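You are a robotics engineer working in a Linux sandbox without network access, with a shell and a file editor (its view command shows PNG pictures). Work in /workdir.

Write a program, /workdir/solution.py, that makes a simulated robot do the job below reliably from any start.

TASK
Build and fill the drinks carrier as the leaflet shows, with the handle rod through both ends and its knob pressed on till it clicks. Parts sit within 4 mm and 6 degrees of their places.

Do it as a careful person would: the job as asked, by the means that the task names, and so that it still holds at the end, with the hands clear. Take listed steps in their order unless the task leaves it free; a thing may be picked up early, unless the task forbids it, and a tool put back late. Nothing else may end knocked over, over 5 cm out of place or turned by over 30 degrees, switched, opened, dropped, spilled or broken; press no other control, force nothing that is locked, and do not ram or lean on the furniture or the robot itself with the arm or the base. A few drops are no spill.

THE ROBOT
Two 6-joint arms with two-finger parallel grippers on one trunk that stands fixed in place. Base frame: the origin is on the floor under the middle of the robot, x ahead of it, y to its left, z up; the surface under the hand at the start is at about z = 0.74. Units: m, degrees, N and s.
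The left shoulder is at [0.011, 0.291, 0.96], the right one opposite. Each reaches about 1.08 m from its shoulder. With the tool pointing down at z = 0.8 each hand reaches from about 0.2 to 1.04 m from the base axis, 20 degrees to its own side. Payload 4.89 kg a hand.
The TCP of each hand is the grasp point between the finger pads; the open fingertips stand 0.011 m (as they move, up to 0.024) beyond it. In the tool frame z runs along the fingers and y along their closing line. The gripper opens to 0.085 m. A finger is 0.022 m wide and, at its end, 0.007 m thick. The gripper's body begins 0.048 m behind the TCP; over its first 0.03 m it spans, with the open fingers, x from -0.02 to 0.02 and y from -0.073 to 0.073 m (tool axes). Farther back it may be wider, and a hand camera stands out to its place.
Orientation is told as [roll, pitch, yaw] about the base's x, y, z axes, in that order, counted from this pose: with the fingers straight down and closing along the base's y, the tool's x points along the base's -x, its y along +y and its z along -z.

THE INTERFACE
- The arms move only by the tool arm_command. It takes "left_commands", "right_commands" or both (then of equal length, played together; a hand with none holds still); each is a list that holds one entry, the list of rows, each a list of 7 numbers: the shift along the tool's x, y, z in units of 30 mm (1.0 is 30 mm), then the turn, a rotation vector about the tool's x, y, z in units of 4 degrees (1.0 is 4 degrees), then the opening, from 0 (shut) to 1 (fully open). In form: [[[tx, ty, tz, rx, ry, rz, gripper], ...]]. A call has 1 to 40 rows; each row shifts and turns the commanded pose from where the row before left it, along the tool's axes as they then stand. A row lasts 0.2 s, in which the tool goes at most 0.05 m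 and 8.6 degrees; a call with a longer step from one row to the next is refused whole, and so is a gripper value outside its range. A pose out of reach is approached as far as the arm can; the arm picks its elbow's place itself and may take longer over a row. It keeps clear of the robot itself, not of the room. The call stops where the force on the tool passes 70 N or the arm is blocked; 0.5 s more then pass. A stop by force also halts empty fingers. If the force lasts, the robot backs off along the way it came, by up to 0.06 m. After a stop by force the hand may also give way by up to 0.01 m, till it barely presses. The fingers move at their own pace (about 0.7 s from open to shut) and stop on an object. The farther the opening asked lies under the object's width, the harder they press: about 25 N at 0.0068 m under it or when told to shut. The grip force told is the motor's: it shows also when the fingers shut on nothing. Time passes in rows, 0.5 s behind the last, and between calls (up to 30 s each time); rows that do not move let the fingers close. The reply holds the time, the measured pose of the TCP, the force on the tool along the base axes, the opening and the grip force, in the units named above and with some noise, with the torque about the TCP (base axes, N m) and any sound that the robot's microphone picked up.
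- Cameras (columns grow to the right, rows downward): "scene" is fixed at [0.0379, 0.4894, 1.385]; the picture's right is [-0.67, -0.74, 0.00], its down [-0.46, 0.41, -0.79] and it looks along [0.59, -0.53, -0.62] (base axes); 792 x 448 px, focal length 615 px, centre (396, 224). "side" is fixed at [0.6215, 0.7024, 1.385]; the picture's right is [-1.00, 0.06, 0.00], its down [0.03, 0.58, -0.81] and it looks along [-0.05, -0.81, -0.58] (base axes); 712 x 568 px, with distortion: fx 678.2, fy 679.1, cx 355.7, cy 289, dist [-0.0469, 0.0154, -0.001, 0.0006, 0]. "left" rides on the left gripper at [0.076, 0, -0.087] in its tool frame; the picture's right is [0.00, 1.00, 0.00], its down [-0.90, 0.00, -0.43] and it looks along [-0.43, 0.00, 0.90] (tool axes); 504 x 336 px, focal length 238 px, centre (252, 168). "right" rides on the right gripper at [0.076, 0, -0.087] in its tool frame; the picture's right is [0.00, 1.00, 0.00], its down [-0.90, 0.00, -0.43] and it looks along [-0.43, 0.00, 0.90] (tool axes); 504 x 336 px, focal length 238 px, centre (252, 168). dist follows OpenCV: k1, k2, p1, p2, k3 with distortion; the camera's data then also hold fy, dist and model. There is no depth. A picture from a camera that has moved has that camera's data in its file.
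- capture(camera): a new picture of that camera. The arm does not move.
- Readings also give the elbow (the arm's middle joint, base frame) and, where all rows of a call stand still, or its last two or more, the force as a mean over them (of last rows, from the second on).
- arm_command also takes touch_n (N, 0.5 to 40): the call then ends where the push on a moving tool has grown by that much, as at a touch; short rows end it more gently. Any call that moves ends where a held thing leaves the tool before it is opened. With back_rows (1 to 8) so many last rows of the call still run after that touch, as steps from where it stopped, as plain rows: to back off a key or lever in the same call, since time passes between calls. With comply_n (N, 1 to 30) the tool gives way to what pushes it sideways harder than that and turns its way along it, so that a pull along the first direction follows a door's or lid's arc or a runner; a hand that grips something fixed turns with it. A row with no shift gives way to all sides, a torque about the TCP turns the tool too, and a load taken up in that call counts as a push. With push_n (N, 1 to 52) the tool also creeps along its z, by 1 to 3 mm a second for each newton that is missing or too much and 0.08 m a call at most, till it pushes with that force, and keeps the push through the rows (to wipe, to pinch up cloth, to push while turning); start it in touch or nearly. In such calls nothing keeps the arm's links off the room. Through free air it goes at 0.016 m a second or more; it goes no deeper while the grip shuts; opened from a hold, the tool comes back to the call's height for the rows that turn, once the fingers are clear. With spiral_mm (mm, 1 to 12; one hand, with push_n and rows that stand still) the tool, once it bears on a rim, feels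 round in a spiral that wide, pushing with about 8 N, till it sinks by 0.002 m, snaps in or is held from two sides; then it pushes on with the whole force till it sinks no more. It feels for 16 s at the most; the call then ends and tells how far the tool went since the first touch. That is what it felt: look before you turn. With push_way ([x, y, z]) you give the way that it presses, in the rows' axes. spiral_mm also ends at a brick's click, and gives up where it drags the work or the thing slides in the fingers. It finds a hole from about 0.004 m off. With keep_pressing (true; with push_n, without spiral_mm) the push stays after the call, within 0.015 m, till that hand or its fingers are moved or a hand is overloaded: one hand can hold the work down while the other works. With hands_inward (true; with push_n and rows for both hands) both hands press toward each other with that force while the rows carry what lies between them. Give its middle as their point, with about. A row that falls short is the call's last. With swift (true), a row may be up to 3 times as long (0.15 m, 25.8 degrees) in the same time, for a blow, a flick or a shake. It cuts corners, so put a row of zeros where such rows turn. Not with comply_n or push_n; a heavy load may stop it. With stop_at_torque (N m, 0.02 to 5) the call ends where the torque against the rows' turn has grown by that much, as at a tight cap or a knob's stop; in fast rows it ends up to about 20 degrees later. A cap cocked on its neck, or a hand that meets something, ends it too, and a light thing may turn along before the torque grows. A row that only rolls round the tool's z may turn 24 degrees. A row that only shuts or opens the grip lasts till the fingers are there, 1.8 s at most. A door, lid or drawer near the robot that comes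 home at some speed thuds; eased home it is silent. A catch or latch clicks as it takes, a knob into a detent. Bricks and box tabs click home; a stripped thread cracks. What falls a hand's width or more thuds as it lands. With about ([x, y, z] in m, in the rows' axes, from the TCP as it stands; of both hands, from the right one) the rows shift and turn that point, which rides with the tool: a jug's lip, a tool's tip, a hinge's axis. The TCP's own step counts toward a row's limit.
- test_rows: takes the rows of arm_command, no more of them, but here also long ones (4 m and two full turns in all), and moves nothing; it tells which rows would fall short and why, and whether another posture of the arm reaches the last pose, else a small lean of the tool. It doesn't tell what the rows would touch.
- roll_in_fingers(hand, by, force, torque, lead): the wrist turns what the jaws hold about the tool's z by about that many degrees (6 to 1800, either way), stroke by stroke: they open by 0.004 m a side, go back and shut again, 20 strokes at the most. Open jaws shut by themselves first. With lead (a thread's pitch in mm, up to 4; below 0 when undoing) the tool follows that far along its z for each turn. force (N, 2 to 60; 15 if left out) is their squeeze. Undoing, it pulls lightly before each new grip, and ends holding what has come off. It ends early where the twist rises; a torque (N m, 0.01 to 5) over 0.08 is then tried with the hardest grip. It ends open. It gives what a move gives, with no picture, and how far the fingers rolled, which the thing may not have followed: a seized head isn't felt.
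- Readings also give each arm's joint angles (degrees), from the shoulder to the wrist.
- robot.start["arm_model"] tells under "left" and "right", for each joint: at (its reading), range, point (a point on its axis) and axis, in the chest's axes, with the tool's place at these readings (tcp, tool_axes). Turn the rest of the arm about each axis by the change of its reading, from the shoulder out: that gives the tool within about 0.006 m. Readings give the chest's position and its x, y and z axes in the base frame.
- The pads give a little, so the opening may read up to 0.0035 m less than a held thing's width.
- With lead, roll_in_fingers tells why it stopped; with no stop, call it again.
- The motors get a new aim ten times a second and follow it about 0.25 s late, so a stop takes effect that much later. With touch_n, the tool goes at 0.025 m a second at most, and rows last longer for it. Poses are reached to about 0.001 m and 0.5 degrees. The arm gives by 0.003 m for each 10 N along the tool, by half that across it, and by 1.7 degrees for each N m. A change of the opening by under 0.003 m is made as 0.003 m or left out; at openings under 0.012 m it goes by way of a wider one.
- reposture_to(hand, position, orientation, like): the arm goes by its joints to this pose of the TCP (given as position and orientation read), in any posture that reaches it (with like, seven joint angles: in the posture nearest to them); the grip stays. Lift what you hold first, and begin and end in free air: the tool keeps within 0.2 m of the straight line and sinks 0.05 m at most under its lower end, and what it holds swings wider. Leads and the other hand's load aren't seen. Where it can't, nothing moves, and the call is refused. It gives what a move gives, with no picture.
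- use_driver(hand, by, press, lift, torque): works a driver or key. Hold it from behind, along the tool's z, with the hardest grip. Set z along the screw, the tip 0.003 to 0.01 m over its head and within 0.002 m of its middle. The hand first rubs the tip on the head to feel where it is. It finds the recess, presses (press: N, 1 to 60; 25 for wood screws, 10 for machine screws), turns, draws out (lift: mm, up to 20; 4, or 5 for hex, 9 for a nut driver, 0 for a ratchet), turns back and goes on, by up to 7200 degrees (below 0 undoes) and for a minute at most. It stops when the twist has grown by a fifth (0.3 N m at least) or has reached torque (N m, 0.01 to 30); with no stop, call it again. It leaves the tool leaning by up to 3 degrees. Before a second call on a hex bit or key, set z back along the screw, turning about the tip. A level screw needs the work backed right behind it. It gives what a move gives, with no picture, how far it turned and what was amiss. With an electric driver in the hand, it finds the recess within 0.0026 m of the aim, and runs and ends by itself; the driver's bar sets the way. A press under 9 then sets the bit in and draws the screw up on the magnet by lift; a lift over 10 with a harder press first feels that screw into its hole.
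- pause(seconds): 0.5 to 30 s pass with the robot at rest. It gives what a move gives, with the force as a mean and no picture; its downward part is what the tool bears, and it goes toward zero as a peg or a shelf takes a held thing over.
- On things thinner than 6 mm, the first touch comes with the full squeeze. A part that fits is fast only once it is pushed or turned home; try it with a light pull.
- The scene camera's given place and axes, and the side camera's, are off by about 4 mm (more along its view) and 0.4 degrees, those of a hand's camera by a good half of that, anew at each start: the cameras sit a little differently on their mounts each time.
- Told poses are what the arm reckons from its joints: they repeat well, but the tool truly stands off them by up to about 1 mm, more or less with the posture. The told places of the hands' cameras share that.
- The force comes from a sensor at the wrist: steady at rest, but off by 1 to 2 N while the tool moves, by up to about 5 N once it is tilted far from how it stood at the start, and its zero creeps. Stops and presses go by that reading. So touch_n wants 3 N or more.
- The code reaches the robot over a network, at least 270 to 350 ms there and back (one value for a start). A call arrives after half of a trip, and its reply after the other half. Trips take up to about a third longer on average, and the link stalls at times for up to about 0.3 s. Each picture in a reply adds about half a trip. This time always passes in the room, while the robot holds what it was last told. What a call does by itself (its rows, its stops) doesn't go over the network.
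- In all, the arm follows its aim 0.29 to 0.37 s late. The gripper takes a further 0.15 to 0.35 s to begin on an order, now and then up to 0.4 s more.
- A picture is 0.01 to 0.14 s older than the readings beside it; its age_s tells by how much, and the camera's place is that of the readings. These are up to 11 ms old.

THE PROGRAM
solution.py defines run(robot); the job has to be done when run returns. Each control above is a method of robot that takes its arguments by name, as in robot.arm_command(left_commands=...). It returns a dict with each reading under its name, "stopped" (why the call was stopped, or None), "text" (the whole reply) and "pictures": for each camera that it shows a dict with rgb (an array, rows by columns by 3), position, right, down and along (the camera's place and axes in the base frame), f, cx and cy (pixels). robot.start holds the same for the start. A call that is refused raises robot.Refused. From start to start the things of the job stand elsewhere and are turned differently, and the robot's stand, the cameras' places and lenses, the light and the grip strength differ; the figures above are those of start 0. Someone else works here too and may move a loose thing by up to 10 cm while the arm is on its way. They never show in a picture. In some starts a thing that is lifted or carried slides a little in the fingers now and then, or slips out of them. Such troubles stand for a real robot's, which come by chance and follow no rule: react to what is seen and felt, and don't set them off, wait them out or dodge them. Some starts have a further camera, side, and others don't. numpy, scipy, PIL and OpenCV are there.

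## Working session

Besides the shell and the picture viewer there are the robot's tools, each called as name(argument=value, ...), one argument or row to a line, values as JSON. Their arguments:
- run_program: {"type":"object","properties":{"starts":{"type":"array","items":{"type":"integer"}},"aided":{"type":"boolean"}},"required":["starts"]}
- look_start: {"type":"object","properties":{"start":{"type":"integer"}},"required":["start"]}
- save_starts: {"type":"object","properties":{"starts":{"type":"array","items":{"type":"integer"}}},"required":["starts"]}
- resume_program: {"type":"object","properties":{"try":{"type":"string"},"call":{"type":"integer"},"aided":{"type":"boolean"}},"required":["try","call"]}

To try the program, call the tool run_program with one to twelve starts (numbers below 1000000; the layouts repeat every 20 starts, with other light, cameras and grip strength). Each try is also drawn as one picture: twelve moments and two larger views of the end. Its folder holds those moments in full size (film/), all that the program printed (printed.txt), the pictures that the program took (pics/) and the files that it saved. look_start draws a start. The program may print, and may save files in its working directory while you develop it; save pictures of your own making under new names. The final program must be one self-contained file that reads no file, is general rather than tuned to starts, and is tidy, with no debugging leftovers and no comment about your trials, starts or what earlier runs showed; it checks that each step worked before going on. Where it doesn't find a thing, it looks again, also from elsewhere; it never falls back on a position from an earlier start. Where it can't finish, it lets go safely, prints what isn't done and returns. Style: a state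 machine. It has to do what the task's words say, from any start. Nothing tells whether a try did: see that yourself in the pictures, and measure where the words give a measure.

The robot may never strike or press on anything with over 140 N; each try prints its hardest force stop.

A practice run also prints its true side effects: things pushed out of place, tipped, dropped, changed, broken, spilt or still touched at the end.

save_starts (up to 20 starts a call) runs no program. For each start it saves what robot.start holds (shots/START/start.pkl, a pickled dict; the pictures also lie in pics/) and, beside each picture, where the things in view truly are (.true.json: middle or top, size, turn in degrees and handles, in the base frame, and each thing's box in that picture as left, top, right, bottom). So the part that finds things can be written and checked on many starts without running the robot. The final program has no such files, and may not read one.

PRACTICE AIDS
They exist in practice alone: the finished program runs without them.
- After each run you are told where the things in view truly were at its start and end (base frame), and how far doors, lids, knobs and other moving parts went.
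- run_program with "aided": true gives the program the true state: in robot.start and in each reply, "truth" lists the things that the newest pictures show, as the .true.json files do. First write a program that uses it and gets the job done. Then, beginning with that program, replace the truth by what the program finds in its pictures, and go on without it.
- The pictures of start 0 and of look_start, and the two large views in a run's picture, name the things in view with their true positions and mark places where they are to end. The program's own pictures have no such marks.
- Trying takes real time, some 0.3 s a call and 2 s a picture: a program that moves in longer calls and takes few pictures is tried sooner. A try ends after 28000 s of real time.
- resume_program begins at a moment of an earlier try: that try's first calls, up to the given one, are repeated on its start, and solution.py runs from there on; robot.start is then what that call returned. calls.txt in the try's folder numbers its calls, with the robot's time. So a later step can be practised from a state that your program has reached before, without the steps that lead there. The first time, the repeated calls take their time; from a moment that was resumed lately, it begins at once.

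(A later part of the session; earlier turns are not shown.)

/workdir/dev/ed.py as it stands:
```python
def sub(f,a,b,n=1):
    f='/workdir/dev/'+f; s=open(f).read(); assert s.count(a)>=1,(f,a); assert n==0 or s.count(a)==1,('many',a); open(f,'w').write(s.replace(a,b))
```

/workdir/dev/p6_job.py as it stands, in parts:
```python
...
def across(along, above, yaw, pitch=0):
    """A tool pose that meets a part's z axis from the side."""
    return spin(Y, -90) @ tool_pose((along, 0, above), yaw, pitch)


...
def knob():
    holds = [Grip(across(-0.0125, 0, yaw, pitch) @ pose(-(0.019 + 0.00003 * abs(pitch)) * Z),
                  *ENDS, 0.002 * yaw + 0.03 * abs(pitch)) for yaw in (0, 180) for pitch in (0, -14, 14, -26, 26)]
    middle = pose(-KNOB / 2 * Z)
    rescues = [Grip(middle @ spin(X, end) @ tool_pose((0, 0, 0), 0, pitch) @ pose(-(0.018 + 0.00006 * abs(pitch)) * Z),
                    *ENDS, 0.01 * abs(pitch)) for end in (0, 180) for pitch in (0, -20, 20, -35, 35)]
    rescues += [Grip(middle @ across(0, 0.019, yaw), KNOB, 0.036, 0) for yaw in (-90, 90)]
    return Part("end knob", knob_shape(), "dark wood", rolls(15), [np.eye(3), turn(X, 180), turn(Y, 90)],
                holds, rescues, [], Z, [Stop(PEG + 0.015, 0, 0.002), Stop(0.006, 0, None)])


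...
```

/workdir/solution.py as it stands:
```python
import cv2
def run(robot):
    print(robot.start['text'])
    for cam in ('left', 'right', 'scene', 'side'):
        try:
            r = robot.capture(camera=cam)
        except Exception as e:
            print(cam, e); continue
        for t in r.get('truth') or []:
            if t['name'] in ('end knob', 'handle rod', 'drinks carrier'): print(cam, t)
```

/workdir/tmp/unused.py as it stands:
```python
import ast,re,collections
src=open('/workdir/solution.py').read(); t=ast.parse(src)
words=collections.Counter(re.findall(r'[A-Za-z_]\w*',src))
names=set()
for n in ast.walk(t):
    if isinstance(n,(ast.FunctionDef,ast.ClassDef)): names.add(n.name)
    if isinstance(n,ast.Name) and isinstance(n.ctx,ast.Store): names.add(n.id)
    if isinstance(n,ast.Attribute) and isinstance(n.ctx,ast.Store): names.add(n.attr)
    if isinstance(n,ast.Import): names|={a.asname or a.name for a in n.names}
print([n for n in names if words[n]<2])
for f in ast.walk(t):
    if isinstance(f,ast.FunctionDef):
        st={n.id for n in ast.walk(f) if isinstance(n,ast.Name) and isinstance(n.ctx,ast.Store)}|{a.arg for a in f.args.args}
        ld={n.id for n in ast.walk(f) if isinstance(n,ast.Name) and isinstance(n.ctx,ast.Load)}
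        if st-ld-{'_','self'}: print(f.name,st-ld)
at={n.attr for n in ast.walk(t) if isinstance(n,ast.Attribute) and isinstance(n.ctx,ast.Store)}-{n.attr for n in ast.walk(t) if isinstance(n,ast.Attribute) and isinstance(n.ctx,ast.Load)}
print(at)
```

```bash
cd /workdir/dev; cat p7_states.py
```

```text
# ---------------------------------------------------------------- the job

TOLERANCE = 0.004
MOST_TROUBLES, MOST_SEARCHES, MOST_PICKS, MOST_SNAGS = 30, 5, 10, 3
FEELERS = 0.0008 * np.array([[0, 0, 0], [0, 0, 0], Y, -Y, X, -X, 2 * Y, -2 * Y, X + Y, -X - Y, X - Y, Y - X])


class Job(Finder):
    """The state machine: each state does one step, checks it and returns the next state."""

    def __init__(self, robot):
        super().__init__(robot)
        self.part = self.arm = self.hold = self.seat = self.stage = None
        self.panorama, self.close_ups = [], []
        self.calibrated = self.inspected = False
        self.troubles = self.snags = self.jams = 0

    # -------- the held part and its way in

    def aim_for(self, stop):
        """The tool pose that brings the part to a stop; after jams it is a little to one side."""
        seat = self.carrier.pose @ self.seat @ pose(FEELERS[self.jams % len(FEELERS)])
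        return self.part.before(seat, stop) @ inverse(self.arm.grip)

    def shortfall(self):
        return -apply(inverse(self.carrier.pose @ self.seat), self.part.pose[:3, 3]) @ self.part.way

    def held_guess(self):
        return Guess(self.part, self.arm.pose @ inverse(self.hold.tool), HELD, self.arm.pose)

    def see_grip(self, views):
        """Finds how the part sits in the fingers; it can only have slid between the pads."""
        guess = self.held_guess()
        self.part.pose = slid(guess.pose, self.locate(guess, views), self.arm.pose[:3, 1])
        self.arm.grip = inverse(self.arm.pose) @ self.part.pose
        self.hold = self.hold._replace(tool=inverse(self.arm.grip))

    def look(self):
        """Sees, with both hands' cameras, how the held part stands to the carrier."""
        part, arm = self.part, self.arm
        expected = inverse(self.carrier.pose) @ part.pose
        besides = [arm.pose, self.aim_for(part.stops[0]), self.aim_for(SEATED)]
        self.fingers(self.other(arm), FULL_GAP)
        guesses = [self.held_guess(), about(self.carrier, STANDING)]
        views = self.observe(self.other(arm), guesses, [self.snap(arm)], besides)
        self.follow(self.carrier, views)
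        self.see_grip(views)
        held, carrier = fit([self.held_guess(), about(self.carrier, STANDING)], views, self.known())
        seen = inverse(carrier.pose) @ held.pose
        if discrepancy(part, expected, seen) < part.blur:
            seen = expected @ twist(difference(expected, seen) / 2)
        part.pose = self.carrier.pose @ seen
        arm.grip = inverse(arm.pose) @ part.pose

    def take(self, pick):
        """Shuts the fingers on the part, and checks that they hold it."""
        arm, grip = pick
        self.fingers(arm, 0)
        if not -0.004 < arm.gap - grip.width < 0.0025:
            raise Trouble(f"the fingers missed the {self.part.name}")
        self.arm, self.hold = pick
        arm.held, arm.grip = self.part, inverse(grip.tool)

    def let_go(self, arm, by_way_of=None):
        """Opens the fingers a little, if they press on something, and lifts the hand clear."""
        arm.held = None
        if arm.opening == 0 and arm.gap > 0.0015:
            enough = arm.gap < self.hold.opening - 0.004
            self.fingers(arm, self.hold.opening if enough else min(FULL_GAP, arm.gap + 0.01))
        if by_way_of is not None:
            self.move(arm, by_way_of, 0.012)
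        self.rise(arm)

    def back_up(self, stage):
        """Takes the part back along its way in, from stop to stop."""
        for self.stage in range(self.stage, stage - 1, -1):
            self.move(self.arm, self.aim_for(self.part.stops[self.stage]), 0.006)

    def back_out(self):
        if self.stage is not None:
            self.back_up(0)
        self.stage = None

    def measure(self, part, views):
        """Sees how far a part that is built in stands from its seat, and returns its pose."""
        self.follow(self.carrier, views)
        guess = about(part, SETTLED, self.locate(about(part, SETTLED), views))
        found, carrier = fit([guess, about(self.carrier, STANDING)], views, self.known())
        part.error = discrepancy(part, found.pose, carrier.pose @ part.seat)
        return found.pose

    def sits_well(self, part):
        """The rod may stand out a little till the knob draws it home."""
        allowed = 0.8 * TOLERANCE + 0.001 * part.reseats
        return part.error < allowed + 0.004 * (part is self.rod and self.knob.seat is None)

    # -------- states

    def survey(self):
        """Finds the boards, the carrier and the leaflet, and the parts that stand in their places."""
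        views = self.panorama = self.overview()
        self.review(views, self.furniture + self.parts)
        areas = {self.handle_board: ((0.5, 0.25), 0.22, 0.24, TABLE, 0, 30),
                 self.knob_board: ((0.5, -0.25), 0.22, 0.24, TABLE, 0, 30),
                 self.carrier: ((0.5, 0), 0.22, 0.27, TABLE, heading(self.carrier.last[:3, 0]), 90),
                 self.leaflet: ((0.7, 0.15), 0.2, 0.35, TABLE, 0, 30)}
        homes = {self.short: (self.knob_board, upright(0.11, 0, BOARD_TOP + DIVIDER_HEIGHT / 2, 90)),
                 self.long: (self.handle_board, upright(0.11, 0, BOARD_TOP + DIVIDER_HEIGHT / 2, 90)),
                 self.rod: (self.handle_board, lying(-0.1, 0.078, 0.031, -90)),
                 self.knob: (self.knob_board, lying(-0.1, 0.041, 0.031, 90))}
        for body in self.furniture:
            if body.pose is not None:
                continue
            self.find(body, views, standing_trials(*areas[body]))
            if body.pose is None:
                self.find(body, views + self.look_round(areas[body][0], views), standing_trials(*areas[body]))
            if body.pose is None:
                raise Trouble(f"the {body.name} is not to be seen")
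            for part, (board, home) in homes.items():
                if board is body and not part.places:
                    part.pose, part.spread = board.pose @ home, STANDING
        self.site = (self.handle_board.pose + self.knob_board.pose)[:2, 3] / 2
        for part in self.bottles:
            if part.pose is None:
                self.find(part, views, standing_trials((0.5, 0), 0.3, 0.58, TABLE + BOARD_TOP, 0, 0, 30000))
        return self.choose if self.calibrated else self.calibrate

    def calibrate(self):
        """Each hand looks at the carrier from around it, to learn how its camera sits and how the arms differ."""
        for arm in self.arms:
            tools = [looking_at(self.carrier.middle, distance, yaw * arm.side, pitch, 0.15)
                     for yaw, pitch, distance in ((-110, 20, 0.26), (-20, -8, 0.27), (70, 20, 0.26), (0, 12, 0.34))]
            self.make_room(arm, tools)
            views = [view for tool in tools for view in self.visit(arm, [tool])]
            views += self.look_round(self.carrier.middle, views, 3 - len(views), [arm])
            at = fit([about(self.carrier, STANDING)], views, self.known(), slide=14, calibrate=True)[0].pose
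            guess = about(self.carrier, slack(10, 10, 1, 0.1, 0.1, 5), at)
            at = fit([guess], views, self.known(), calibrate=True)[0].pose
            if arm is self.arms[0]:
                self.put(self.carrier, slid(self.carrier.pose, at, Z))
            offset = (self.carrier.pose - at)[:3, 3]
            supports = [fit([about(self.carrier, POSTURE_SLACK, at)], [v], self.known())[0].support for v in views]
            if min(supports) < GONE or np.mean(supports) < FOUND or np.linalg.norm(offset) > 0.005:
                arm.mount = np.eye(4)
                raise Trouble("the pictures do not agree on where the carrier stands")
            arm.camera_offset += offset
            arm.tool_offset += offset + np.mean([(v.told - v.tool @ CAMERA)[:3, 3] for v in views], axis=0)
            arm.aim = arm.pose
        self.calibrated = True
        return self.choose

    def choose(self):
        """First what is in the hand, then what is lost, then the leaflet's next part."""
        if any(arm.held for arm in self.arms):
            return self.carry if self.snags < MOST_SNAGS else self.put_down
        lost, loose = [p for p in self.parts if p.pose is None], [p for p in self.parts if p.seat is None]
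        if not loose:
            return self.finish
        self.part = (lost or loose)[0]
        if self.part in (self.rod, self.knob) and not lost and not self.inspected:
            return self.inspect
        if self.part.searches >= MOST_SEARCHES or self.part.picks >= MOST_PICKS:
            return self.give_up
        return self.seek if lost else self.fetch

    def seek(self):
        """Looks for a part that is not where it was: first near there, then farther and from other places."""
        part = self.part
        spot = part.middle + turn(Z, 100 * part.searches) @ X * 0.15 * (part.searches > 1)
        scatters = (0.02, 0.06, 0.15) if part.searches == 0 else (0.06, 0.2, 0.4)
        part.searches += 1
        views = self.panorama + self.look_round(spot, self.panorama if part.searches > 1 else [])
        for rough in self.candidates(part, views, part.middle, scatters)[:3]:
            part.pose = rough.pose
            try:
                arm = self.idle(part.middle)[0]
                self.make_way(arm, part.middle)
                closer = self.observe(arm, [about(part, LOOSE)])
            finally:
                part.pose = None
            for found in self.candidates(part, closer + views[-3:], part.centre(rough.pose), (0.004, 0.012))[:1]:
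                if found.support > FOUND + 0.025 * (2 - part.searches):
                    part.pose, part.spread, part.searches = rolled(part, self.rested(part, found.pose)), LOOSE, 0
                    return self.choose
        raise Trouble(f"the {part.name} is not to be seen")

    def fetch(self):
        """Has a close look at the part and at what stands round it."""
        part = self.part
        part.picks += 1
        pick = self.plan_pick(part)
        arm = pick.arm if pick else self.idle(part.middle)[0]
        self.make_way(arm, part.middle)
        self.close_ups = self.observe(arm, [about(part, part.spread)], most=1 if part.spread is STANDING else 2)
        near = [b for b in self.furniture + self.parts if np.linalg.norm(b.middle - part.middle) < 0.2]
        for body in self.review(self.close_ups, [part] if self.panorama else [part] + near):
            raise Trouble(f"the {body.name} is not where it was")
        self.follow(part, self.close_ups)
        return self.grasp

    def grasp(self):
        part, self.panorama = self.part, []
        pick = self.plan_pick(part)
        if pick is None:
            return self.push
        arm, grip = pick
        tool, self.hold = part.pose @ grip.tool, grip
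        part.missed.append(tool)
        self.fingers(arm, grip.opening)
        self.make_room(arm, [tool, shifted(backed(tool, grip, 0.05), Z * max(0.03, OVERHEAD - 0.02 - tool[2, 3]))])
        self.travel(arm, backed(tool, grip, 0.04))
        try:
            self.follow(part, [self.snap(arm)] + self.close_ups)
            tool = part.pose @ grip.tool
            self.settle(arm, backed(tool, grip, 0.035))
            if self.feel(arm, tool, 0.003):
                raise Trouble(f"the fingers met something at the {part.name}")
            self.take(pick)
        except Trouble:
            part.lose()
            if grip.slanted:
                self.let_go(arm, backed(tool, grip, 0.04))
            raise
        part.missed.pop()
        self.snags = self.jams = 0
        self.seat = self.entered(part)
        if self.seat is not None:
            self.stage = max(k for k, stop in enumerate(part.stops) if k == 0 or stop.back > self.shortfall())
            return self.retreat
        part.places.append(part.pose)
        self.move(arm, backed(tool, grip, 0.04), 0.008)
        return self.carry

    def push(self):
        """Pushes a part that no grip suits to where one does."""
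        part, plan = self.part, self.plan_push(self.part)
        if plan is None:
            part.lose()
            raise Trouble(f"no grip suits the {part.name}")
        arm, tool, shift = plan
        self.fingers(arm, 0)
        self.make_room(arm, [shifted(tool, up * Z + k * shift) for up in (0, 0.15) for k in (0, 1)])
        self.travel(arm, shifted(tool, 0.04 * Z))
        if not self.feel(arm, tool, 0.002):
            self.feel(arm, shifted(tool, shift), 0.004, 7)
            part.pose = shifted(part.pose, (arm.pose - tool)[:3, 3])
            self.move(arm, shifted(arm.pose, -0.003 * unit(shift)))
        part.lose()
        self.rise(arm)
        return self.survey

    def hand_over(self):
        """Passes the part, in the air, to the other hand, in a grip that can seat it."""
        part, giver, taker = self.part, self.arm, self.other(self.arm)
        self.fingers(taker, FULL_GAP)
        for looked in (False, True):
            meeting = self.plan_meeting(part, Pick(giver, self.hold))
            if meeting is None:
                return self.put_down
            (_, grip), at = meeting
            self.travel(giver, at @ self.hold.tool)
            if not looked:
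                self.see_grip(self.observe(taker, [self.held_guess()], [self.snap(giver)]))
        given, back = self.hold, pose(-0.09 * Z)
        self.fingers(taker, grip.opening)
        self.travel(taker, part.pose @ grip.tool @ back)
        self.see_grip([self.snap(giver), self.snap(taker)])
        if not hands_clear(self.hold, grip):
            raise Trouble(f"the {part.name} has slid too far to be taken over")
        leaving, opening = taker, grip.opening
        try:
            self.settle(taker, part.pose @ grip.tool @ pose(-0.045 * Z))
            if self.feel(taker, part.pose @ grip.tool, 0.003):
                raise Trouble(f"the fingers met something while taking over the {part.name}")
            self.take(Pick(taker, grip))
            leaving, opening, giver.held = giver, given.opening, None
        finally:
            self.fingers(leaving, opening)
            self.move(leaving, leaving.aim @ back, 0.01)
        return self.carry

    def carry(self):
        self.seat = self.seating(self.arm, self.part, self.hold)[1]
        if self.seat is None:
            return self.hand_over
        tools = [self.aim_for(stop) for stop in self.part.stops + [SEATED]]
        self.make_room(self.arm, tools)
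        self.travel(self.arm, tools[0])
        self.stage = 0
        return self.align

    def align(self):
        """Looks and corrects till the part is at its stop."""
        part, arm = self.part, self.arm
        stop = part.stops[self.stage]
        for _ in range(4):
            if stop.within:
                self.look()
            tools = [self.aim_for(s) for s in part.stops[self.stage:] + [SEATED]]
            if min(self.clearance(arm, tool, self.hold.opening, [part]) for tool in tools) < -0.0015:
                raise Trouble(f"the {part.name} is held so that the hand would not fit")
            self.make_room(arm, tools)
            miss = discrepancy(part, part.pose, tools[0] @ arm.grip)
            self.settle(arm, tools[0])
            if not stop.within or miss < stop.within:
                break
        if stop is not part.stops[-1]:
            return self.advance
        return self.back_rod if part is self.knob else self.insert

    def advance(self):
        if self.feel(self.arm, self.aim_for(self.part.stops[self.stage + 1]), 0.004):
            return self.retreat
        self.stage += 1
        return self.align

    def insert(self):
        """Goes on till the part bears on the carrier's floor, or the rod's head is at the carrier's end."""
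        self.feel(self.arm, self.aim_for(SEATED if self.part is self.rod else Stop(-0.006, 0, None)), 0.002)
        if abs(self.shortfall()) > 0.0025:
            self.look()
        return self.release if self.shortfall() < 0.0025 else self.retreat

    def retreat(self):
        """The part is not home: goes back to the last stop with a look."""
        self.jams += 1
        if self.jams % 4 == 0:
            raise Trouble(f"the {self.part.name} sticks {1000 * self.shortfall():.0f} mm short of its seat")
        self.back_up(max(k for k, stop in enumerate(self.part.stops[:self.stage + 1]) if stop.within))
        return self.align

    def back_rod(self):
        """The free hand sets its shut fingers against the rod's head."""
        arm = self.other(self.arm)
        tool = self.backing(arm, [self.arm.pose, self.aim_for(SEATED)])[1]
        if tool is None:
            raise Trouble("no hand can get behind the rod")
        self.fingers(arm, 0)
        away = shifted(tool, -0.02 * self.rod.pose[:3, 2])
        self.travel(arm, away)
        self.settle(arm, away)
        self.feel(arm, tool, 0.001)
        return self.press

    def press(self):
        """Both hands press toward each other till the knob clicks."""
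        arm, backer, axis = self.arm, self.other(self.arm), self.rod.pose[:3, 2]
        self.feel(arm, self.aim_for(SEATED), 0.001)
        self.heard = ""
        for _ in range(16):
            self.play({arm: [shifted(arm.aim, -0.001 * axis)] * 3, backer: [shifted(backer.aim, 0.0005 * axis)] * 3})
            clicked = "snap" in self.heard or "click" in self.heard
            if clicked or arm.force @ axis > 35:
                break
        self.play({a: [shifted(a.pose, k * 0.001 * axis)] * 2 for a, k in ((arm, 1), (backer, -1))})
        self.move(backer, shifted(backer.aim, -0.015 * axis))
        if clicked:
            self.part.seat, arm.held = self.seat, None
        self.rise(backer)
        return self.release if clicked else self.put_down if self.jams else self.retreat

    def release(self):
        self.part.seat, self.stage = self.seat, None
        self.let_go(self.arm)
        return self.verify

    def verify(self):
        """Sees that the part sits in its place; if not, it is to be taken again."""
        part, views = self.part, []
        for arm in self.idle(self.arm.side * Y):
            self.make_way(arm, part.middle)
            views = self.observe(arm, [about(part, SETTLED), about(self.carrier, STANDING)], views)
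            try:
                at = self.measure(part, views)
            except Trouble:
                at = None
            if at is not None and self.sits_well(part):
                return self.choose
        if at is None:
            self.follow(self.carrier, views)
            part.lose()
            raise Trouble(f"the {part.name} is not in its seat")
        seat, part.seat, part.spread = part.seat, None, LOOSE
        part.pose, part.reseats = at, part.reseats + 1
        if part is self.knob or self.plan_pick(part) is None:
            part.seat = seat
        return self.choose

    def inspect(self):
        """Sees that the bottles still sit well before the rod bars the way, and the rod before the knob goes on."""
        views, self.inspected = self.look_round(self.carrier.middle, [], 2), True
        for self.part in self.bottles if self.rod.seat is None else [self.rod]:
            with contextlib.suppress(Trouble):
                self.measure(self.part, views)
                if self.sits_well(self.part):
                    continue
            return self.verify
        return self.choose

    def put_down(self):
        """Sets the part down, to take it anew."""
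        part, arm, self.inspected = self.part, self.arm, False
        self.back_out()
        for tool in self.ways_down(part, Pick(arm, self.hold)):
            with contextlib.suppress(Blocked):
                self.travel(arm, withdrawn(tool, 0.04))
                self.feel(arm, withdrawn(tool, -0.02), 0.002)
                part.lose()
                self.let_go(arm)
                return self.survey
        raise Trouble(f"there is no place to put the {part.name}")

    def recover(self):
        """Gets the hands out into free air, to take stock."""
        self.troubles += 1
        self.snags += 1
        self.inspected = False
        if self.troubles > MOST_TROUBLES:
            return self.give_up
        for arm in self.idle(Y):
            self.let_go(arm)
        if any(arm.held for arm in self.arms):
            self.back_out()
        self.stage = None
        return self.survey

    def give_up(self):
        """Puts down what is held, if need be straight below the hand."""
        for arm in self.arms:
            with contextlib.suppress(Trouble):
                if arm.held:
                    self.put_down()
            with contextlib.suppress(Trouble):
                if arm.held:
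                    height = OVERHEAD - TABLE + self.headroom(arm, arm.pose)
                    self.feel(arm, shifted(arm.pose, -(height + 0.02) * Z), 0.003)
            with contextlib.suppress(Trouble):
                self.let_go(arm)
        return self.finish

    def finish(self):
        for arm in sorted(self.arms, key=lambda a: -a.side * a.pose[1, 3]):
            with contextlib.suppress(Trouble):
                self.travel(arm, self.rests(arm)[0])
        undone = [f"{p.name} not built in" if p.seat is None else f"{p.name} {1000 * p.error:.0f} mm off its place"
                  for p in self.parts if p.seat is None or p.error > TOLERANCE]
        print("Not done: " + "; ".join(undone) + "." if undone else "The carrier is built and filled.")


def run(robot):
    job = Job(robot)
    state = job.survey
    while state:
        try:
            state = state()
        except Exception as trouble:
            print(f"{state.__name__}: {trouble}")
            state = {job.give_up: job.finish, job.finish: None}.get(state, job.recover)
```

```bash
cd /workdir/dev; grep -n "KNOB\b.*=\|PEG\b.*=" p2_models.py p1_geom.py | head; cat fake.py | head -60; cat build.sh
```

```text
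p2_models.py:12:SHAFT, PEG, HEAD, KNOB, KNOB_RADIUS = 0.16, 0.012, 0.018, 0.022, 0.014
# kinematic stand-in: runs the job's motion planning with perfect vision
import sys,time; sys.path.insert(0,'/workdir/dev')
from t_plan import *
class Fake:
    def __init__(s,j,start): s.j=j; s.start=start; s.rows=0; s.calls=0; s.worst=1
    def capture(s,camera): return {'pictures':{camera:None}}
    def test_rows(s,**k): return {'text':'every row is in reach'}
    def arm_command(s,**k):
        out={'stopped':None,'text':'snap'}; s.calls+=1
        for a in s.j.arms:
            T=a.reading; gap=a.gap
            rows=k.get(a.name+'_commands')
            if rows:
                T=shifted(a.aim,-a.tool_offset); s.rows+=len(rows[0])
                for r in rows[0]:
                    assert np.linalg.norm(r[:3])*.03<=.05 and np.linalg.norm(r[3:6])*4<=8.6 and 0<=r[6]<=1,r
                    T=T@twist(np.array(r[:6])*([.03]*3+[ROW_TURN]*3)); gap=r[6]*.085
                    if not a.posture(T)[3]: print('   OUT OF REACH',a.name,sys._getframe(3).f_code.co_name)
                if gap==0:
                    p=s.j.part; near=p is not None and p.pose is not None and True
                    gap=a.gap if a.held else s.width(a,T) if near else 0
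            out.update({a.name+'_position':T[:3,3],a.name+'_orientation':Rotation.from_matrix(T[:3,:3]@DOWN).as_euler('xyz',True),a.name+'_finger_gap':gap,a.name+'_ft_force':[0,0,0]})
        return out
    def width(s,a,T):
        p=s.j.part; q=apply(inverse(T)@p.pose,p.shape.skin); q=q[(np.abs(q[:,0])<.011)&(q[:,2]<.0225)&(q[:,2]>-.015)&(np.abs(q[:,1])<.045)]
        fr=sys._getframe(4); w=fr.f_locals['grip'].width if fr.f_code.co_name=='take' else 0
        return w if len(q) else 0
def _snap(self,arm): return Sight(arm,{a:a.pose for a in self.arms})
Workcell.snap=_snap
import base; base.track=lambda g,*a,**k: Fit(g.pose,.9,100); base.fit=lambda gs,*a,**k: [Fit(g.pose,.9,100) for g in gs]
def play(s,prepare=None,first='calibrate',quiet=False):
    j=job_of(s); j.robot=Fake(j,j.robot.start); j.site=(j.knob_board.pose+j.handle_board.pose)[:2,3]/2; j.calibrated=True
    for a in j.arms: a.aim=a.reading=tool_pose((.45,.2*a.side,1.2),0,-5)
    if prepare: prepare(j)
    global View
    if first=='calibrate': first='choose'
    st=getattr(j,first); t0=time.process_time(); txt=''
    try:
        while st:
            n=st.__name__; st=st()
            if n=='grasp' and st!=j.push: txt+=f' {j.part.name[:4]}:{j.arm.name[0]}'
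            if n=='hand_over': txt+=f'>{j.arm.name[0]}'
            if st==j.push:
                p=j.plan_push(j.part); txt+=f' DRAG {p and (p[0].name,np.round(p[2][:2],3))}'
                if not p: break
                q=j.part; at=shifted(q.pose,p[2]-.015*unit(p[2])); fl=q.laid(np.append(q.centre(at)[:2],TABLE),at[:3,:3]); q.pose=fl if j.gaps(q,fl).min()>-.001 else at; st=j.choose
            if n=='put_down':
                txt+=f' PUTDOWN {np.round(j.part.middle,2)}'; p=j.part; p.pose=rolled(p,shifted(p.last,.02*Z)); st=j.choose
                if txt.count('PUTDOWN')>2: break
            if n=='release' and quiet: break
    except Trouble as e: txt+=f' TROUBLE in {n} {j.part and j.part.name}: {e}'
    return j,f'{txt} rows {j.robot.rows} calls {j.robot.calls} cpu {time.process_time()-t0:.0f}'
if __name__=='__main__':
    for s in map(int,sys.argv[1:]): print(s,play(s)[1],flush=True)
def why(j,arm,goal):
    up=lambda t: shifted(t,Z*max(0,1.1-t[2,3])); stops=[arm.aim,up(arm.aim),up(goal),goal]
    print(arm.name,arm.aim[:3,3],goal[:3,3],np.degrees(arm.lean_and_yaw(goal)),'other',j.other(arm).pose[:3,3],[[(int(1000*j.spacing(arm,t)),int(1000*j.clearance(arm,t,arm.gap)),int(arm.posture(t)[1])) for t in [a]+arm.line(a,b,.08,50)] for a,b in zip(stops,stops[1:])])
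#!/bin/bash
cd /workdir/dev
cat p1_geom.py p2_models.py p4_arm.py p3_vision.py p5_cell.py p6_job.py p6b_find.py p7_states.py > ../solution.py
[ "$1" = clean ] || cat dbg.py >> ../solution.py
cd ..; python -c "import solution"; rm -rf __pycache__
```

```bash
cd /workdir/dev; python - <<'E'
from ed import sub
sub('p6_job.py','across(-0.0125, 0, yaw, pitch)','across(-0.0145, 0, yaw, pitch)')
E
./build.sh; (timeout 500 python fake.py 0 2 4 6 8 10 > ../tmp/fk_a.txt 2>&1 &) ; timeout 500 python fake.py 1 3 5 7 9 11 > ../tmp/fk_b.txt 2>&1; sleep 5; cat ../tmp/fk_a.txt ../tmp/fk_b.txt
```

```text
The carrier is built and filled.
0  shor:r long:l zobo:l zobo:l kunu:r kunu:r hand:l end :r rows 1984 calls 185 cpu 102
The carrier is built and filled.
2  shor:r long:l zobo:l zobo:l kunu:r kunu:r hand:l end :r rows 2158 calls 190 cpu 94
The carrier is built and filled.
4  shor:r long:l zobo:l zobo:l kunu:r kunu:r hand:l end :l rows 2139 calls 191 cpu 90
The carrier is built and filled.
6  shor:r long:l zobo:l zobo:l kunu:r kunu:r hand:l end :r rows 1862 calls 181 cpu 87
The carrier is built and filled.
8  shor:r long:l zobo:l zobo:l kunu:r kunu:r hand:l end :r rows 2079 calls 193 cpu 100
The carrier is built and filled.
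1  shor:r long:l zobo:l zobo:l kunu:r kunu:r hand:l end :r rows 2050 calls 191 cpu 97
The carrier is built and filled.
3  shor:r long:l zobo:l zobo:l kunu:r kunu:r hand:l end :r rows 1973 calls 187 cpu 91
The carrier is built and filled.
5  shor:r long:l zobo:l zobo:l kunu:r kunu:r hand:l end :r rows 2101 calls 188 cpu 96
The carrier is built and filled.
7  shor:r long:l zobo:l zobo:l kunu:r kunu:r hand:l end :r rows 2006 calls 188 cpu 89
The carrier is built and filled.
9  shor:r long:l zobo:l zobo:l kunu:r kunu:r hand:l end :r rows 1944 calls 189 cpu 102
```

```bash
cd /workdir/dev; pkill -f fake.py; ./build.sh clean; awk 'length>120' ../solution.py; python ../tmp/unused.py; wc -l ../solution.py; grep -n "open(\|truth\|pickle\|import " ../solution.py; cp ../solution.py ../tmp/solution_v10.py
```

```text
[]
set()
2103 ../solution.py
12:import bisect
13:import collections
14:import contextlib
15:import functools
16:import itertools
18:import cv2
19:import numpy as np
20:from scipy.spatial import ConvexHull
21:from scipy.spatial.transform import Rotation
```

run_program(
  starts=[260,261,262,263,264,266,268,273,274,276],
  aided=false,
)

```text
start 260: the program ran to its end; ended at 924 s after 426 calls; force stops 0; side effects: none; picture: runs/034_start260/film.png
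truly, at the start (base frame, m): drinks carrier middle [0.595, -0.074, 0.824], turned 175.0 degrees; short divider middle [0.713, -0.336, 0.779], turned -90.0 degrees; long divider middle [0.7, 0.152, 0.779], turned -93.0 degrees; zobo bottle middle [0.601, 0.235, 0.81], turned 38.0 degrees; zobo bottle middle [0.577, 0.108, 0.81], turned -137.0 degrees; kunu bottle middle [0.585, -0.315, 0.81], turned 76.0 degrees; kunu bottle middle [0.56, -0.424, 0.81], turned 57.0 degrees; handle rod middle [0.489, 0.163, 0.771], turned -3.0 degrees; end knob middle [0.501, -0.306, 0.771], turned 0.0 degrees; handle board middle [0.591, 0.157, 0.754], turned -93.0 degrees; knob board middle [0.603, -0.336, 0.753], turned -90.0 degrees; carrier leaflet middle [0.913, 0.097, 0.873], turned -75.0 degrees
truly, at the end (base frame, m): drinks carrier middle [0.595, -0.075, 0.824], turned 174.0 degrees; short divider middle [0.595, -0.076, 0.778], turned 84.0 degrees; long divider middle [0.596, -0.076, 0.778], turned -6.0 degrees; zobo bottle middle [0.555, -0.105, 0.809], turned 10.0 degrees; zobo bottle middle [0.635, -0.045, 0.809], turned -149.0 degrees; kunu bottle middle [0.628, -0.112, 0.809], turned 96.0 degrees; kunu bottle middle [0.562, -0.038, 0.809], turned 111.0 degrees; handle rod middle [0.593, -0.075, 0.889], turned 85.0 degrees; end knob middle [0.687, -0.084, 0.889], turned 85.0 degrees
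The carrier is built and filled.

start 261: the program ran to its end; ended at 933 s after 419 calls; force stops 0; side effects: none; picture: runs/034_start261/film.png
truly, at the start (base frame, m): drinks carrier middle [0.546, 0.021, 0.824], turned 98.0 degrees; short divider middle [0.592, -0.205, 0.779], turned -87.0 degrees; long divider middle [0.595, 0.31, 0.779], turned -90.0 degrees; zobo bottle middle [0.441, 0.345, 0.81], turned 84.0 degrees; zobo bottle middle [0.533, 0.261, 0.81], turned 115.0 degrees; kunu bottle middle [0.489, -0.162, 0.81], turned -87.0 degrees; kunu bottle middle [0.455, -0.239, 0.81], turned -179.0 degrees; handle rod middle [0.384, 0.311, 0.771], turned 0.0 degrees; end knob middle [0.378, -0.186, 0.771], turned 3.0 degrees; handle board middle [0.485, 0.31, 0.754], turned -90.0 degrees; carrier leaflet middle [0.777, 0.296, 0.873], turned -97.0 degrees; knob board middle [0.482, -0.211, 0.753], turned -87.0 degrees
truly, at the end (base frame, m): drinks carrier middle [0.546, 0.021, 0.824], turned 98.0 degrees; short divider middle [0.546, 0.021, 0.778], turned -172.0 degrees; long divider middle [0.546, 0.021, 0.778], turned -82.0 degrees; zobo bottle middle [0.587, -0.01, 0.809], turned 1.0 degrees; zobo bottle middle [0.508, 0.053, 0.809], turned 35.0 degrees; kunu bottle middle [0.575, 0.063, 0.809], turned 8.0 degrees; kunu bottle middle [0.516, -0.019, 0.809], turned -82.0 degrees; handle rod middle [0.546, 0.024, 0.889], turned 7.0 degrees; end knob middle [0.559, -0.07, 0.889], turned 8.0 degrees; handle board middle [0.485, 0.31, 0.754], turned -90.0 degrees; knob board middle [0.482, -0.211, 0.753], turned -87.0 degrees
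The carrier is built and filled.

start 262: the program ran to its end; ended at 988 s after 431 calls; force stops 0; side effects: none; picture: runs/034_start262/film.png
truly, at the start (base frame, m): drinks carrier middle [0.405, -0.042, 0.824], turned -107.0 degrees; short divider middle [0.481, -0.285, 0.779], turned -86.0 degrees; long divider middle [0.483, 0.223, 0.779], turned -87.0 degrees; zobo bottle middle [0.337, 0.274, 0.81], turned 60.0 degrees; zobo bottle middle [0.4, 0.169, 0.81], turned 49.0 degrees; kunu bottle middle [0.336, -0.256, 0.81], turned -171.0 degrees; kunu bottle middle [0.347, -0.372, 0.81], turned -154.0 degrees; handle rod middle [0.272, 0.212, 0.771], turned 3.0 degrees; end knob middle [0.267, -0.271, 0.771], turned 4.0 degrees; carrier leaflet middle [0.688, 0.182, 0.873], turned -85.0 degrees; handle board middle [0.373, 0.217, 0.754], turned -87.0 degrees; knob board middle [0.371, -0.293, 0.753], turned -86.0 degrees
truly, at the end (base frame, m): drinks carrier middle [0.405, -0.042, 0.824], turned -107.0 degrees; short divider middle [0.405, -0.043, 0.778], turned -17.0 degrees; long divider middle [0.405, -0.043, 0.778], turned -107.0 degrees; zobo bottle middle [0.427, -0.088, 0.809], turned -46.0 degrees; zobo bottle middle [0.383, 0.004, 0.809], turned -29.0 degrees; kunu bottle middle [0.361, -0.068, 0.809], turned -99.0 degrees; kunu bottle middle [0.449, -0.017, 0.809], turned -76.0 degrees; handle rod middle [0.406, -0.039, 0.889], turned -17.0 degrees; end knob middle [0.378, -0.129, 0.889], turned -17.0 degrees; knob board middle [0.37, -0.293, 0.753], turned -86.0 degrees; handle board middle [0.373, 0.217, 0.754], turned -87.0 degrees
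The carrier is built and filled.

start 263: the program ran to its end; ended at 992 s after 438 calls; force stops 0; side effects: none; picture: runs/034_start263/film.png
truly, at the start (base frame, m): drinks carrier middle [0.565, 0.029, 0.824], turned 120.0 degrees; short divider middle [0.633, -0.246, 0.779], turned -93.0 degrees; long divider middle [0.616, 0.268, 0.779], turned -96.0 degrees; zobo bottle middle [0.552, 0.307, 0.81], turned -18.0 degrees; zobo bottle middle [0.511, 0.23, 0.81], turned -96.0 degrees; kunu bottle middle [0.506, -0.202, 0.81], turned 175.0 degrees; kunu bottle middle [0.53, -0.288, 0.81], turned -93.0 degrees; handle rod middle [0.406, 0.291, 0.771], turned -6.0 degrees; end knob middle [0.423, -0.204, 0.771], turned -3.0 degrees; handle board middle [0.506, 0.279, 0.754], turned -96.0 degrees; knob board middle [0.523, -0.239, 0.753], turned -93.0 degrees; carrier leaflet middle [0.833, 0.249, 0.873], turned -106.0 degrees
truly, at the end (base frame, m): drinks carrier middle [0.565, 0.03, 0.824], turned 119.0 degrees; short divider middle [0.565, 0.03, 0.778], turned -151.0 degrees; long divider middle [0.566, 0.03, 0.778], turned 119.0 degrees; zobo bottle middle [0.613, 0.013, 0.809], turned -94.0 degrees; zobo bottle middle [0.518, 0.045, 0.809], turned -154.0 degrees; kunu bottle middle [0.553, -0.019, 0.809], turned 142.0 degrees; kunu bottle middle [0.576, 0.079, 0.809], turned -128.0 degrees; handle rod middle [0.563, 0.032, 0.889], turned 29.0 degrees; end knob middle [0.61, -0.05, 0.889], turned 30.0 degrees; handle board middle [0.506, 0.279, 0.754], turned -96.0 degrees; knob board middle [0.523, -0.239, 0.753], turned -93.0 degrees
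The carrier is built and filled.

start 264: the program ran to its end; ended at 967 s after 423 calls; force stops 0; side effects: none; picture: runs/034_start264/film.png
truly, at the start (base frame, m): drinks carrier middle [0.569, 0.092, 0.824], turned 22.0 degrees; short divider middle [0.635, -0.133, 0.779], turned -87.0 degrees; long divider middle [0.649, 0.361, 0.779], turned -91.0 degrees; zobo bottle middle [0.568, 0.432, 0.81], turned 50.0 degrees; zobo bottle middle [0.548, 0.315, 0.81], turned -91.0 degrees; kunu bottle middle [0.487, -0.108, 0.81], turned -110.0 degrees; kunu bottle middle [0.571, -0.206, 0.81], turned -67.0 degrees; handle rod middle [0.438, 0.367, 0.771], turned -1.0 degrees; end knob middle [0.422, -0.114, 0.771], turned 3.0 degrees; knob board middle [0.525, -0.139, 0.753], turned -87.0 degrees; handle board middle [0.539, 0.364, 0.754], turned -91.0 degrees; carrier leaflet middle [0.85, 0.287, 0.873], turned -92.0 degrees
truly, at the end (base frame, m): drinks carrier middle [0.569, 0.092, 0.824], turned 22.0 degrees; short divider middle [0.569, 0.092, 0.778], turned -68.0 degrees; long divider middle [0.569, 0.092, 0.778], turned 23.0 degrees; zobo bottle middle [0.547, 0.046, 0.809], turned 14.0 degrees; zobo bottle middle [0.591, 0.139, 0.809], turned -103.0 degrees; kunu bottle middle [0.523, 0.109, 0.809], turned -86.0 degrees; kunu bottle middle [0.616, 0.075, 0.809], turned -49.0 degrees; handle rod middle [0.567, 0.091, 0.889], turned -67.0 degrees; end knob middle [0.654, 0.127, 0.889], turned 113.0 degrees
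The carrier is built and filled.

start 266: the program ran to its end; ended at 937 s after 410 calls; force stops 0; side effects: none; picture: runs/034_start266/film.png
truly, at the start (base frame, m): drinks carrier middle [0.547, 0.015, 0.824], turned 113.0 degrees; short divider middle [0.595, -0.244, 0.779], turned -80.0 degrees; long divider middle [0.58, 0.277, 0.779], turned -88.0 degrees; zobo bottle middle [0.436, 0.353, 0.81], turned 111.0 degrees; zobo bottle middle [0.509, 0.251, 0.81], turned -141.0 degrees; kunu bottle middle [0.513, -0.214, 0.81], turned 16.0 degrees; kunu bottle middle [0.489, -0.331, 0.81], turned 10.0 degrees; handle rod middle [0.369, 0.269, 0.771], turned 2.0 degrees; end knob middle [0.381, -0.25, 0.771], turned 10.0 degrees; carrier leaflet middle [0.815, 0.185, 0.873], turned -81.0 degrees; knob board middle [0.487, -0.262, 0.753], turned -80.0 degrees; handle board middle [0.47, 0.272, 0.754], turned -88.0 degrees
truly, at the end (base frame, m): drinks carrier middle [0.547, 0.015, 0.824], turned 113.0 degrees; short divider middle [0.547, 0.015, 0.778], turned 23.0 degrees; long divider middle [0.547, 0.015, 0.778], turned -67.0 degrees; zobo bottle middle [0.592, -0.005, 0.809], turned 43.0 degrees; zobo bottle middle [0.5, 0.035, 0.809], turned 157.0 degrees; kunu bottle middle [0.564, 0.063, 0.809], turned -19.0 degrees; kunu bottle middle [0.531, -0.033, 0.809], turned -25.0 degrees; handle rod middle [0.546, 0.017, 0.889], turned 23.0 degrees; end knob middle [0.582, -0.07, 0.889], turned 23.0 degrees; handle board middle [0.47, 0.272, 0.754], turned -88.0 degrees; knob board middle [0.487, -0.262, 0.753], turned -80.0 degrees
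The carrier is built and filled.

start 268: the program ran to its end; ended at 931 s after 411 calls; force stops 0; side effects: none; picture: runs/034_start268/film.png
truly, at the start (base frame, m): drinks carrier middle [0.544, 0.008, 0.824], turned 0.0 degrees; short divider middle [0.611, -0.248, 0.779], turned -87.0 degrees; long divider middle [0.588, 0.276, 0.779], turned -81.0 degrees; zobo bottle middle [0.447, 0.344, 0.81], turned 177.0 degrees; zobo bottle middle [0.466, 0.25, 0.81], turned -37.0 degrees; kunu bottle middle [0.487, -0.206, 0.81], turned -141.0 degrees; kunu bottle middle [0.478, -0.315, 0.81], turned 29.0 degrees; handle rod middle [0.38, 0.243, 0.771], turned 9.0 degrees; end knob middle [0.397, -0.229, 0.771], turned 4.0 degrees; knob board middle [0.501, -0.254, 0.753], turned -87.0 degrees; handle board middle [0.48, 0.258, 0.754], turned -81.0 degrees; carrier leaflet middle [0.798, 0.219, 0.873], turned -85.0 degrees
truly, at the end (base frame, m): drinks carrier middle [0.544, 0.007, 0.824], turned 0.0 degrees; short divider middle [0.544, 0.007, 0.778], turned -90.0 degrees; long divider middle [0.544, 0.007, 0.778], turned 0.0 degrees; zobo bottle middle [0.507, -0.027, 0.809], turned 148.0 degrees; zobo bottle middle [0.581, 0.041, 0.809], turned -70.0 degrees; kunu bottle middle [0.583, -0.027, 0.809], turned -111.0 degrees; kunu bottle middle [0.507, 0.042, 0.809], turned 55.0 degrees; handle rod middle [0.542, 0.007, 0.889], turned 90.0 degrees; end knob middle [0.636, 0.008, 0.889], turned -90.0 degrees; handle board middle [0.48, 0.258, 0.754], turned -81.0 degrees; knob board middle [0.501, -0.254, 0.753], turned -87.0 degrees
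The carrier is built and filled.

start 273: the program ran to its end; ended at 924 s after 423 calls; force stops 0; side effects: none; picture: runs/034_start273/film.png
truly, at the start (base frame, m): drinks carrier middle [0.568, 0.066, 0.824], turned 98.0 degrees; short divider middle [0.67, -0.188, 0.779], turned -88.0 degrees; long divider middle [0.648, 0.302, 0.779], turned -92.0 degrees; zobo bottle middle [0.523, 0.394, 0.81], turned 177.0 degrees; zobo bottle middle [0.502, 0.27, 0.81], turned -158.0 degrees; kunu bottle middle [0.555, -0.161, 0.81], turned -154.0 degrees; kunu bottle middle [0.512, -0.247, 0.81], turned -60.0 degrees; handle rod middle [0.437, 0.309, 0.771], turned -2.0 degrees; end knob middle [0.456, -0.166, 0.771], turned 3.0 degrees; knob board middle [0.56, -0.192, 0.753], turned -88.0 degrees; handle board middle [0.538, 0.305, 0.754], turned -92.0 degrees
truly, at the end (base frame, m): drinks carrier middle [0.568, 0.065, 0.824], turned 98.0 degrees; short divider middle [0.568, 0.065, 0.778], turned -172.0 degrees; long divider middle [0.568, 0.064, 0.778], turned -82.0 degrees; zobo bottle middle [0.529, 0.098, 0.809], turned 90.0 degrees; zobo bottle middle [0.608, 0.032, 0.809], turned 124.0 degrees; kunu bottle middle [0.596, 0.107, 0.809], turned -85.0 degrees; kunu bottle middle [0.539, 0.024, 0.809], turned 38.0 degrees; handle rod middle [0.568, 0.068, 0.889], turned 7.0 degrees; end knob middle [0.58, -0.026, 0.889], turned 8.0 degrees
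The carrier is built and filled.

start 274: the program ran to its end; ended at 1170 s after 517 calls; force stops 0; side effects: none; picture: runs/034_start274/film.png
truly, at the start (base frame, m): drinks carrier middle [0.485, 0.132, 0.824], turned -95.0 degrees; short divider middle [0.596, -0.17, 0.779], turned -105.0 degrees; long divider middle [0.595, 0.36, 0.779], turned -90.0 degrees; zobo bottle middle [0.478, 0.431, 0.81], turned 113.0 degrees; zobo bottle middle [0.533, 0.353, 0.81], turned 77.0 degrees; kunu bottle middle [0.478, -0.118, 0.81], turned -51.0 degrees; kunu bottle middle [0.494, -0.22, 0.81], turned 78.0 degrees; handle rod middle [0.384, 0.361, 0.771], turned 0.0 degrees; end knob middle [0.399, -0.085, 0.771], turned -15.0 degrees; knob board middle [0.49, -0.141, 0.753], turned -105.0 degrees; handle board middle [0.485, 0.36, 0.754], turned -90.0 degrees; carrier leaflet middle [0.764, 0.297, 0.873], turned -94.0 degrees
truly, at the end (base frame, m): drinks carrier middle [0.485, 0.13, 0.824], turned -95.0 degrees; short divider middle [0.485, 0.131, 0.778], turned -5.0 degrees; long divider middle [0.485, 0.131, 0.778], turned -95.0 degrees; zobo bottle middle [0.515, 0.09, 0.809], turned -14.0 degrees; zobo bottle middle [0.453, 0.17, 0.809], turned 130.0 degrees; kunu bottle middle [0.522, 0.163, 0.809], turned -87.0 degrees; kunu bottle middle [0.448, 0.097, 0.809], turned 166.0 degrees; handle rod middle [0.485, 0.133, 0.889], turned -5.0 degrees; end knob middle [0.477, 0.039, 0.889], turned -5.0 degrees; handle board middle [0.485, 0.36, 0.754], turned -90.0 degrees; knob board middle [0.49, -0.141, 0.753], turned -105.0 degrees
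carry: the short divider slipped out of the fingers
The carrier is built and filled.

start 276: the program ran to its end; ended at 1023 s after 457 calls; force stops 0; side effects: none; picture: runs/034_start276/film.png
truly, at the start (base frame, m): drinks carrier middle [0.493, -0.009, 0.824], turned 66.0 degrees; short divider middle [0.554, -0.253, 0.779], turned -83.0 degrees; long divider middle [0.546, 0.274, 0.779], turned -90.0 degrees; zobo bottle middle [0.48, 0.306, 0.81], turned -139.0 degrees; zobo bottle middle [0.446, 0.227, 0.81], turned -90.0 degrees; kunu bottle middle [0.449, -0.217, 0.81], turned -83.0 degrees; kunu bottle middle [0.462, -0.283, 0.81], turned 91.0 degrees; handle rod middle [0.335, 0.277, 0.771], turned 0.0 degrees; end knob middle [0.34, -0.249, 0.771], turned 7.0 degrees; knob board middle [0.445, -0.266, 0.753], turned -83.0 degrees; handle board middle [0.436, 0.275, 0.754], turned -90.0 degrees; carrier leaflet middle [0.785, 0.208, 0.873], turned -103.0 degrees
truly, at the end (base frame, m): drinks carrier middle [0.493, -0.009, 0.824], turned 66.0 degrees; short divider middle [0.492, -0.009, 0.778], turned -24.0 degrees; long divider middle [0.493, -0.008, 0.778], turned 66.0 degrees; zobo bottle middle [0.509, -0.057, 0.809], turned -104.0 degrees; zobo bottle middle [0.477, 0.039, 0.809], turned -56.0 degrees; kunu bottle middle [0.446, -0.03, 0.809], turned -17.0 degrees; kunu bottle middle [0.538, 0.011, 0.809], turned 158.0 degrees; handle rod middle [0.493, -0.007, 0.889], turned -24.0 degrees; end knob middle [0.455, -0.093, 0.889], turned -24.0 degrees; handle board middle [0.436, 0.275, 0.754], turned -90.0 degrees; knob board middle [0.445, -0.266, 0.753], turned -83.0 degrees
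The carrier is built and filled.
```

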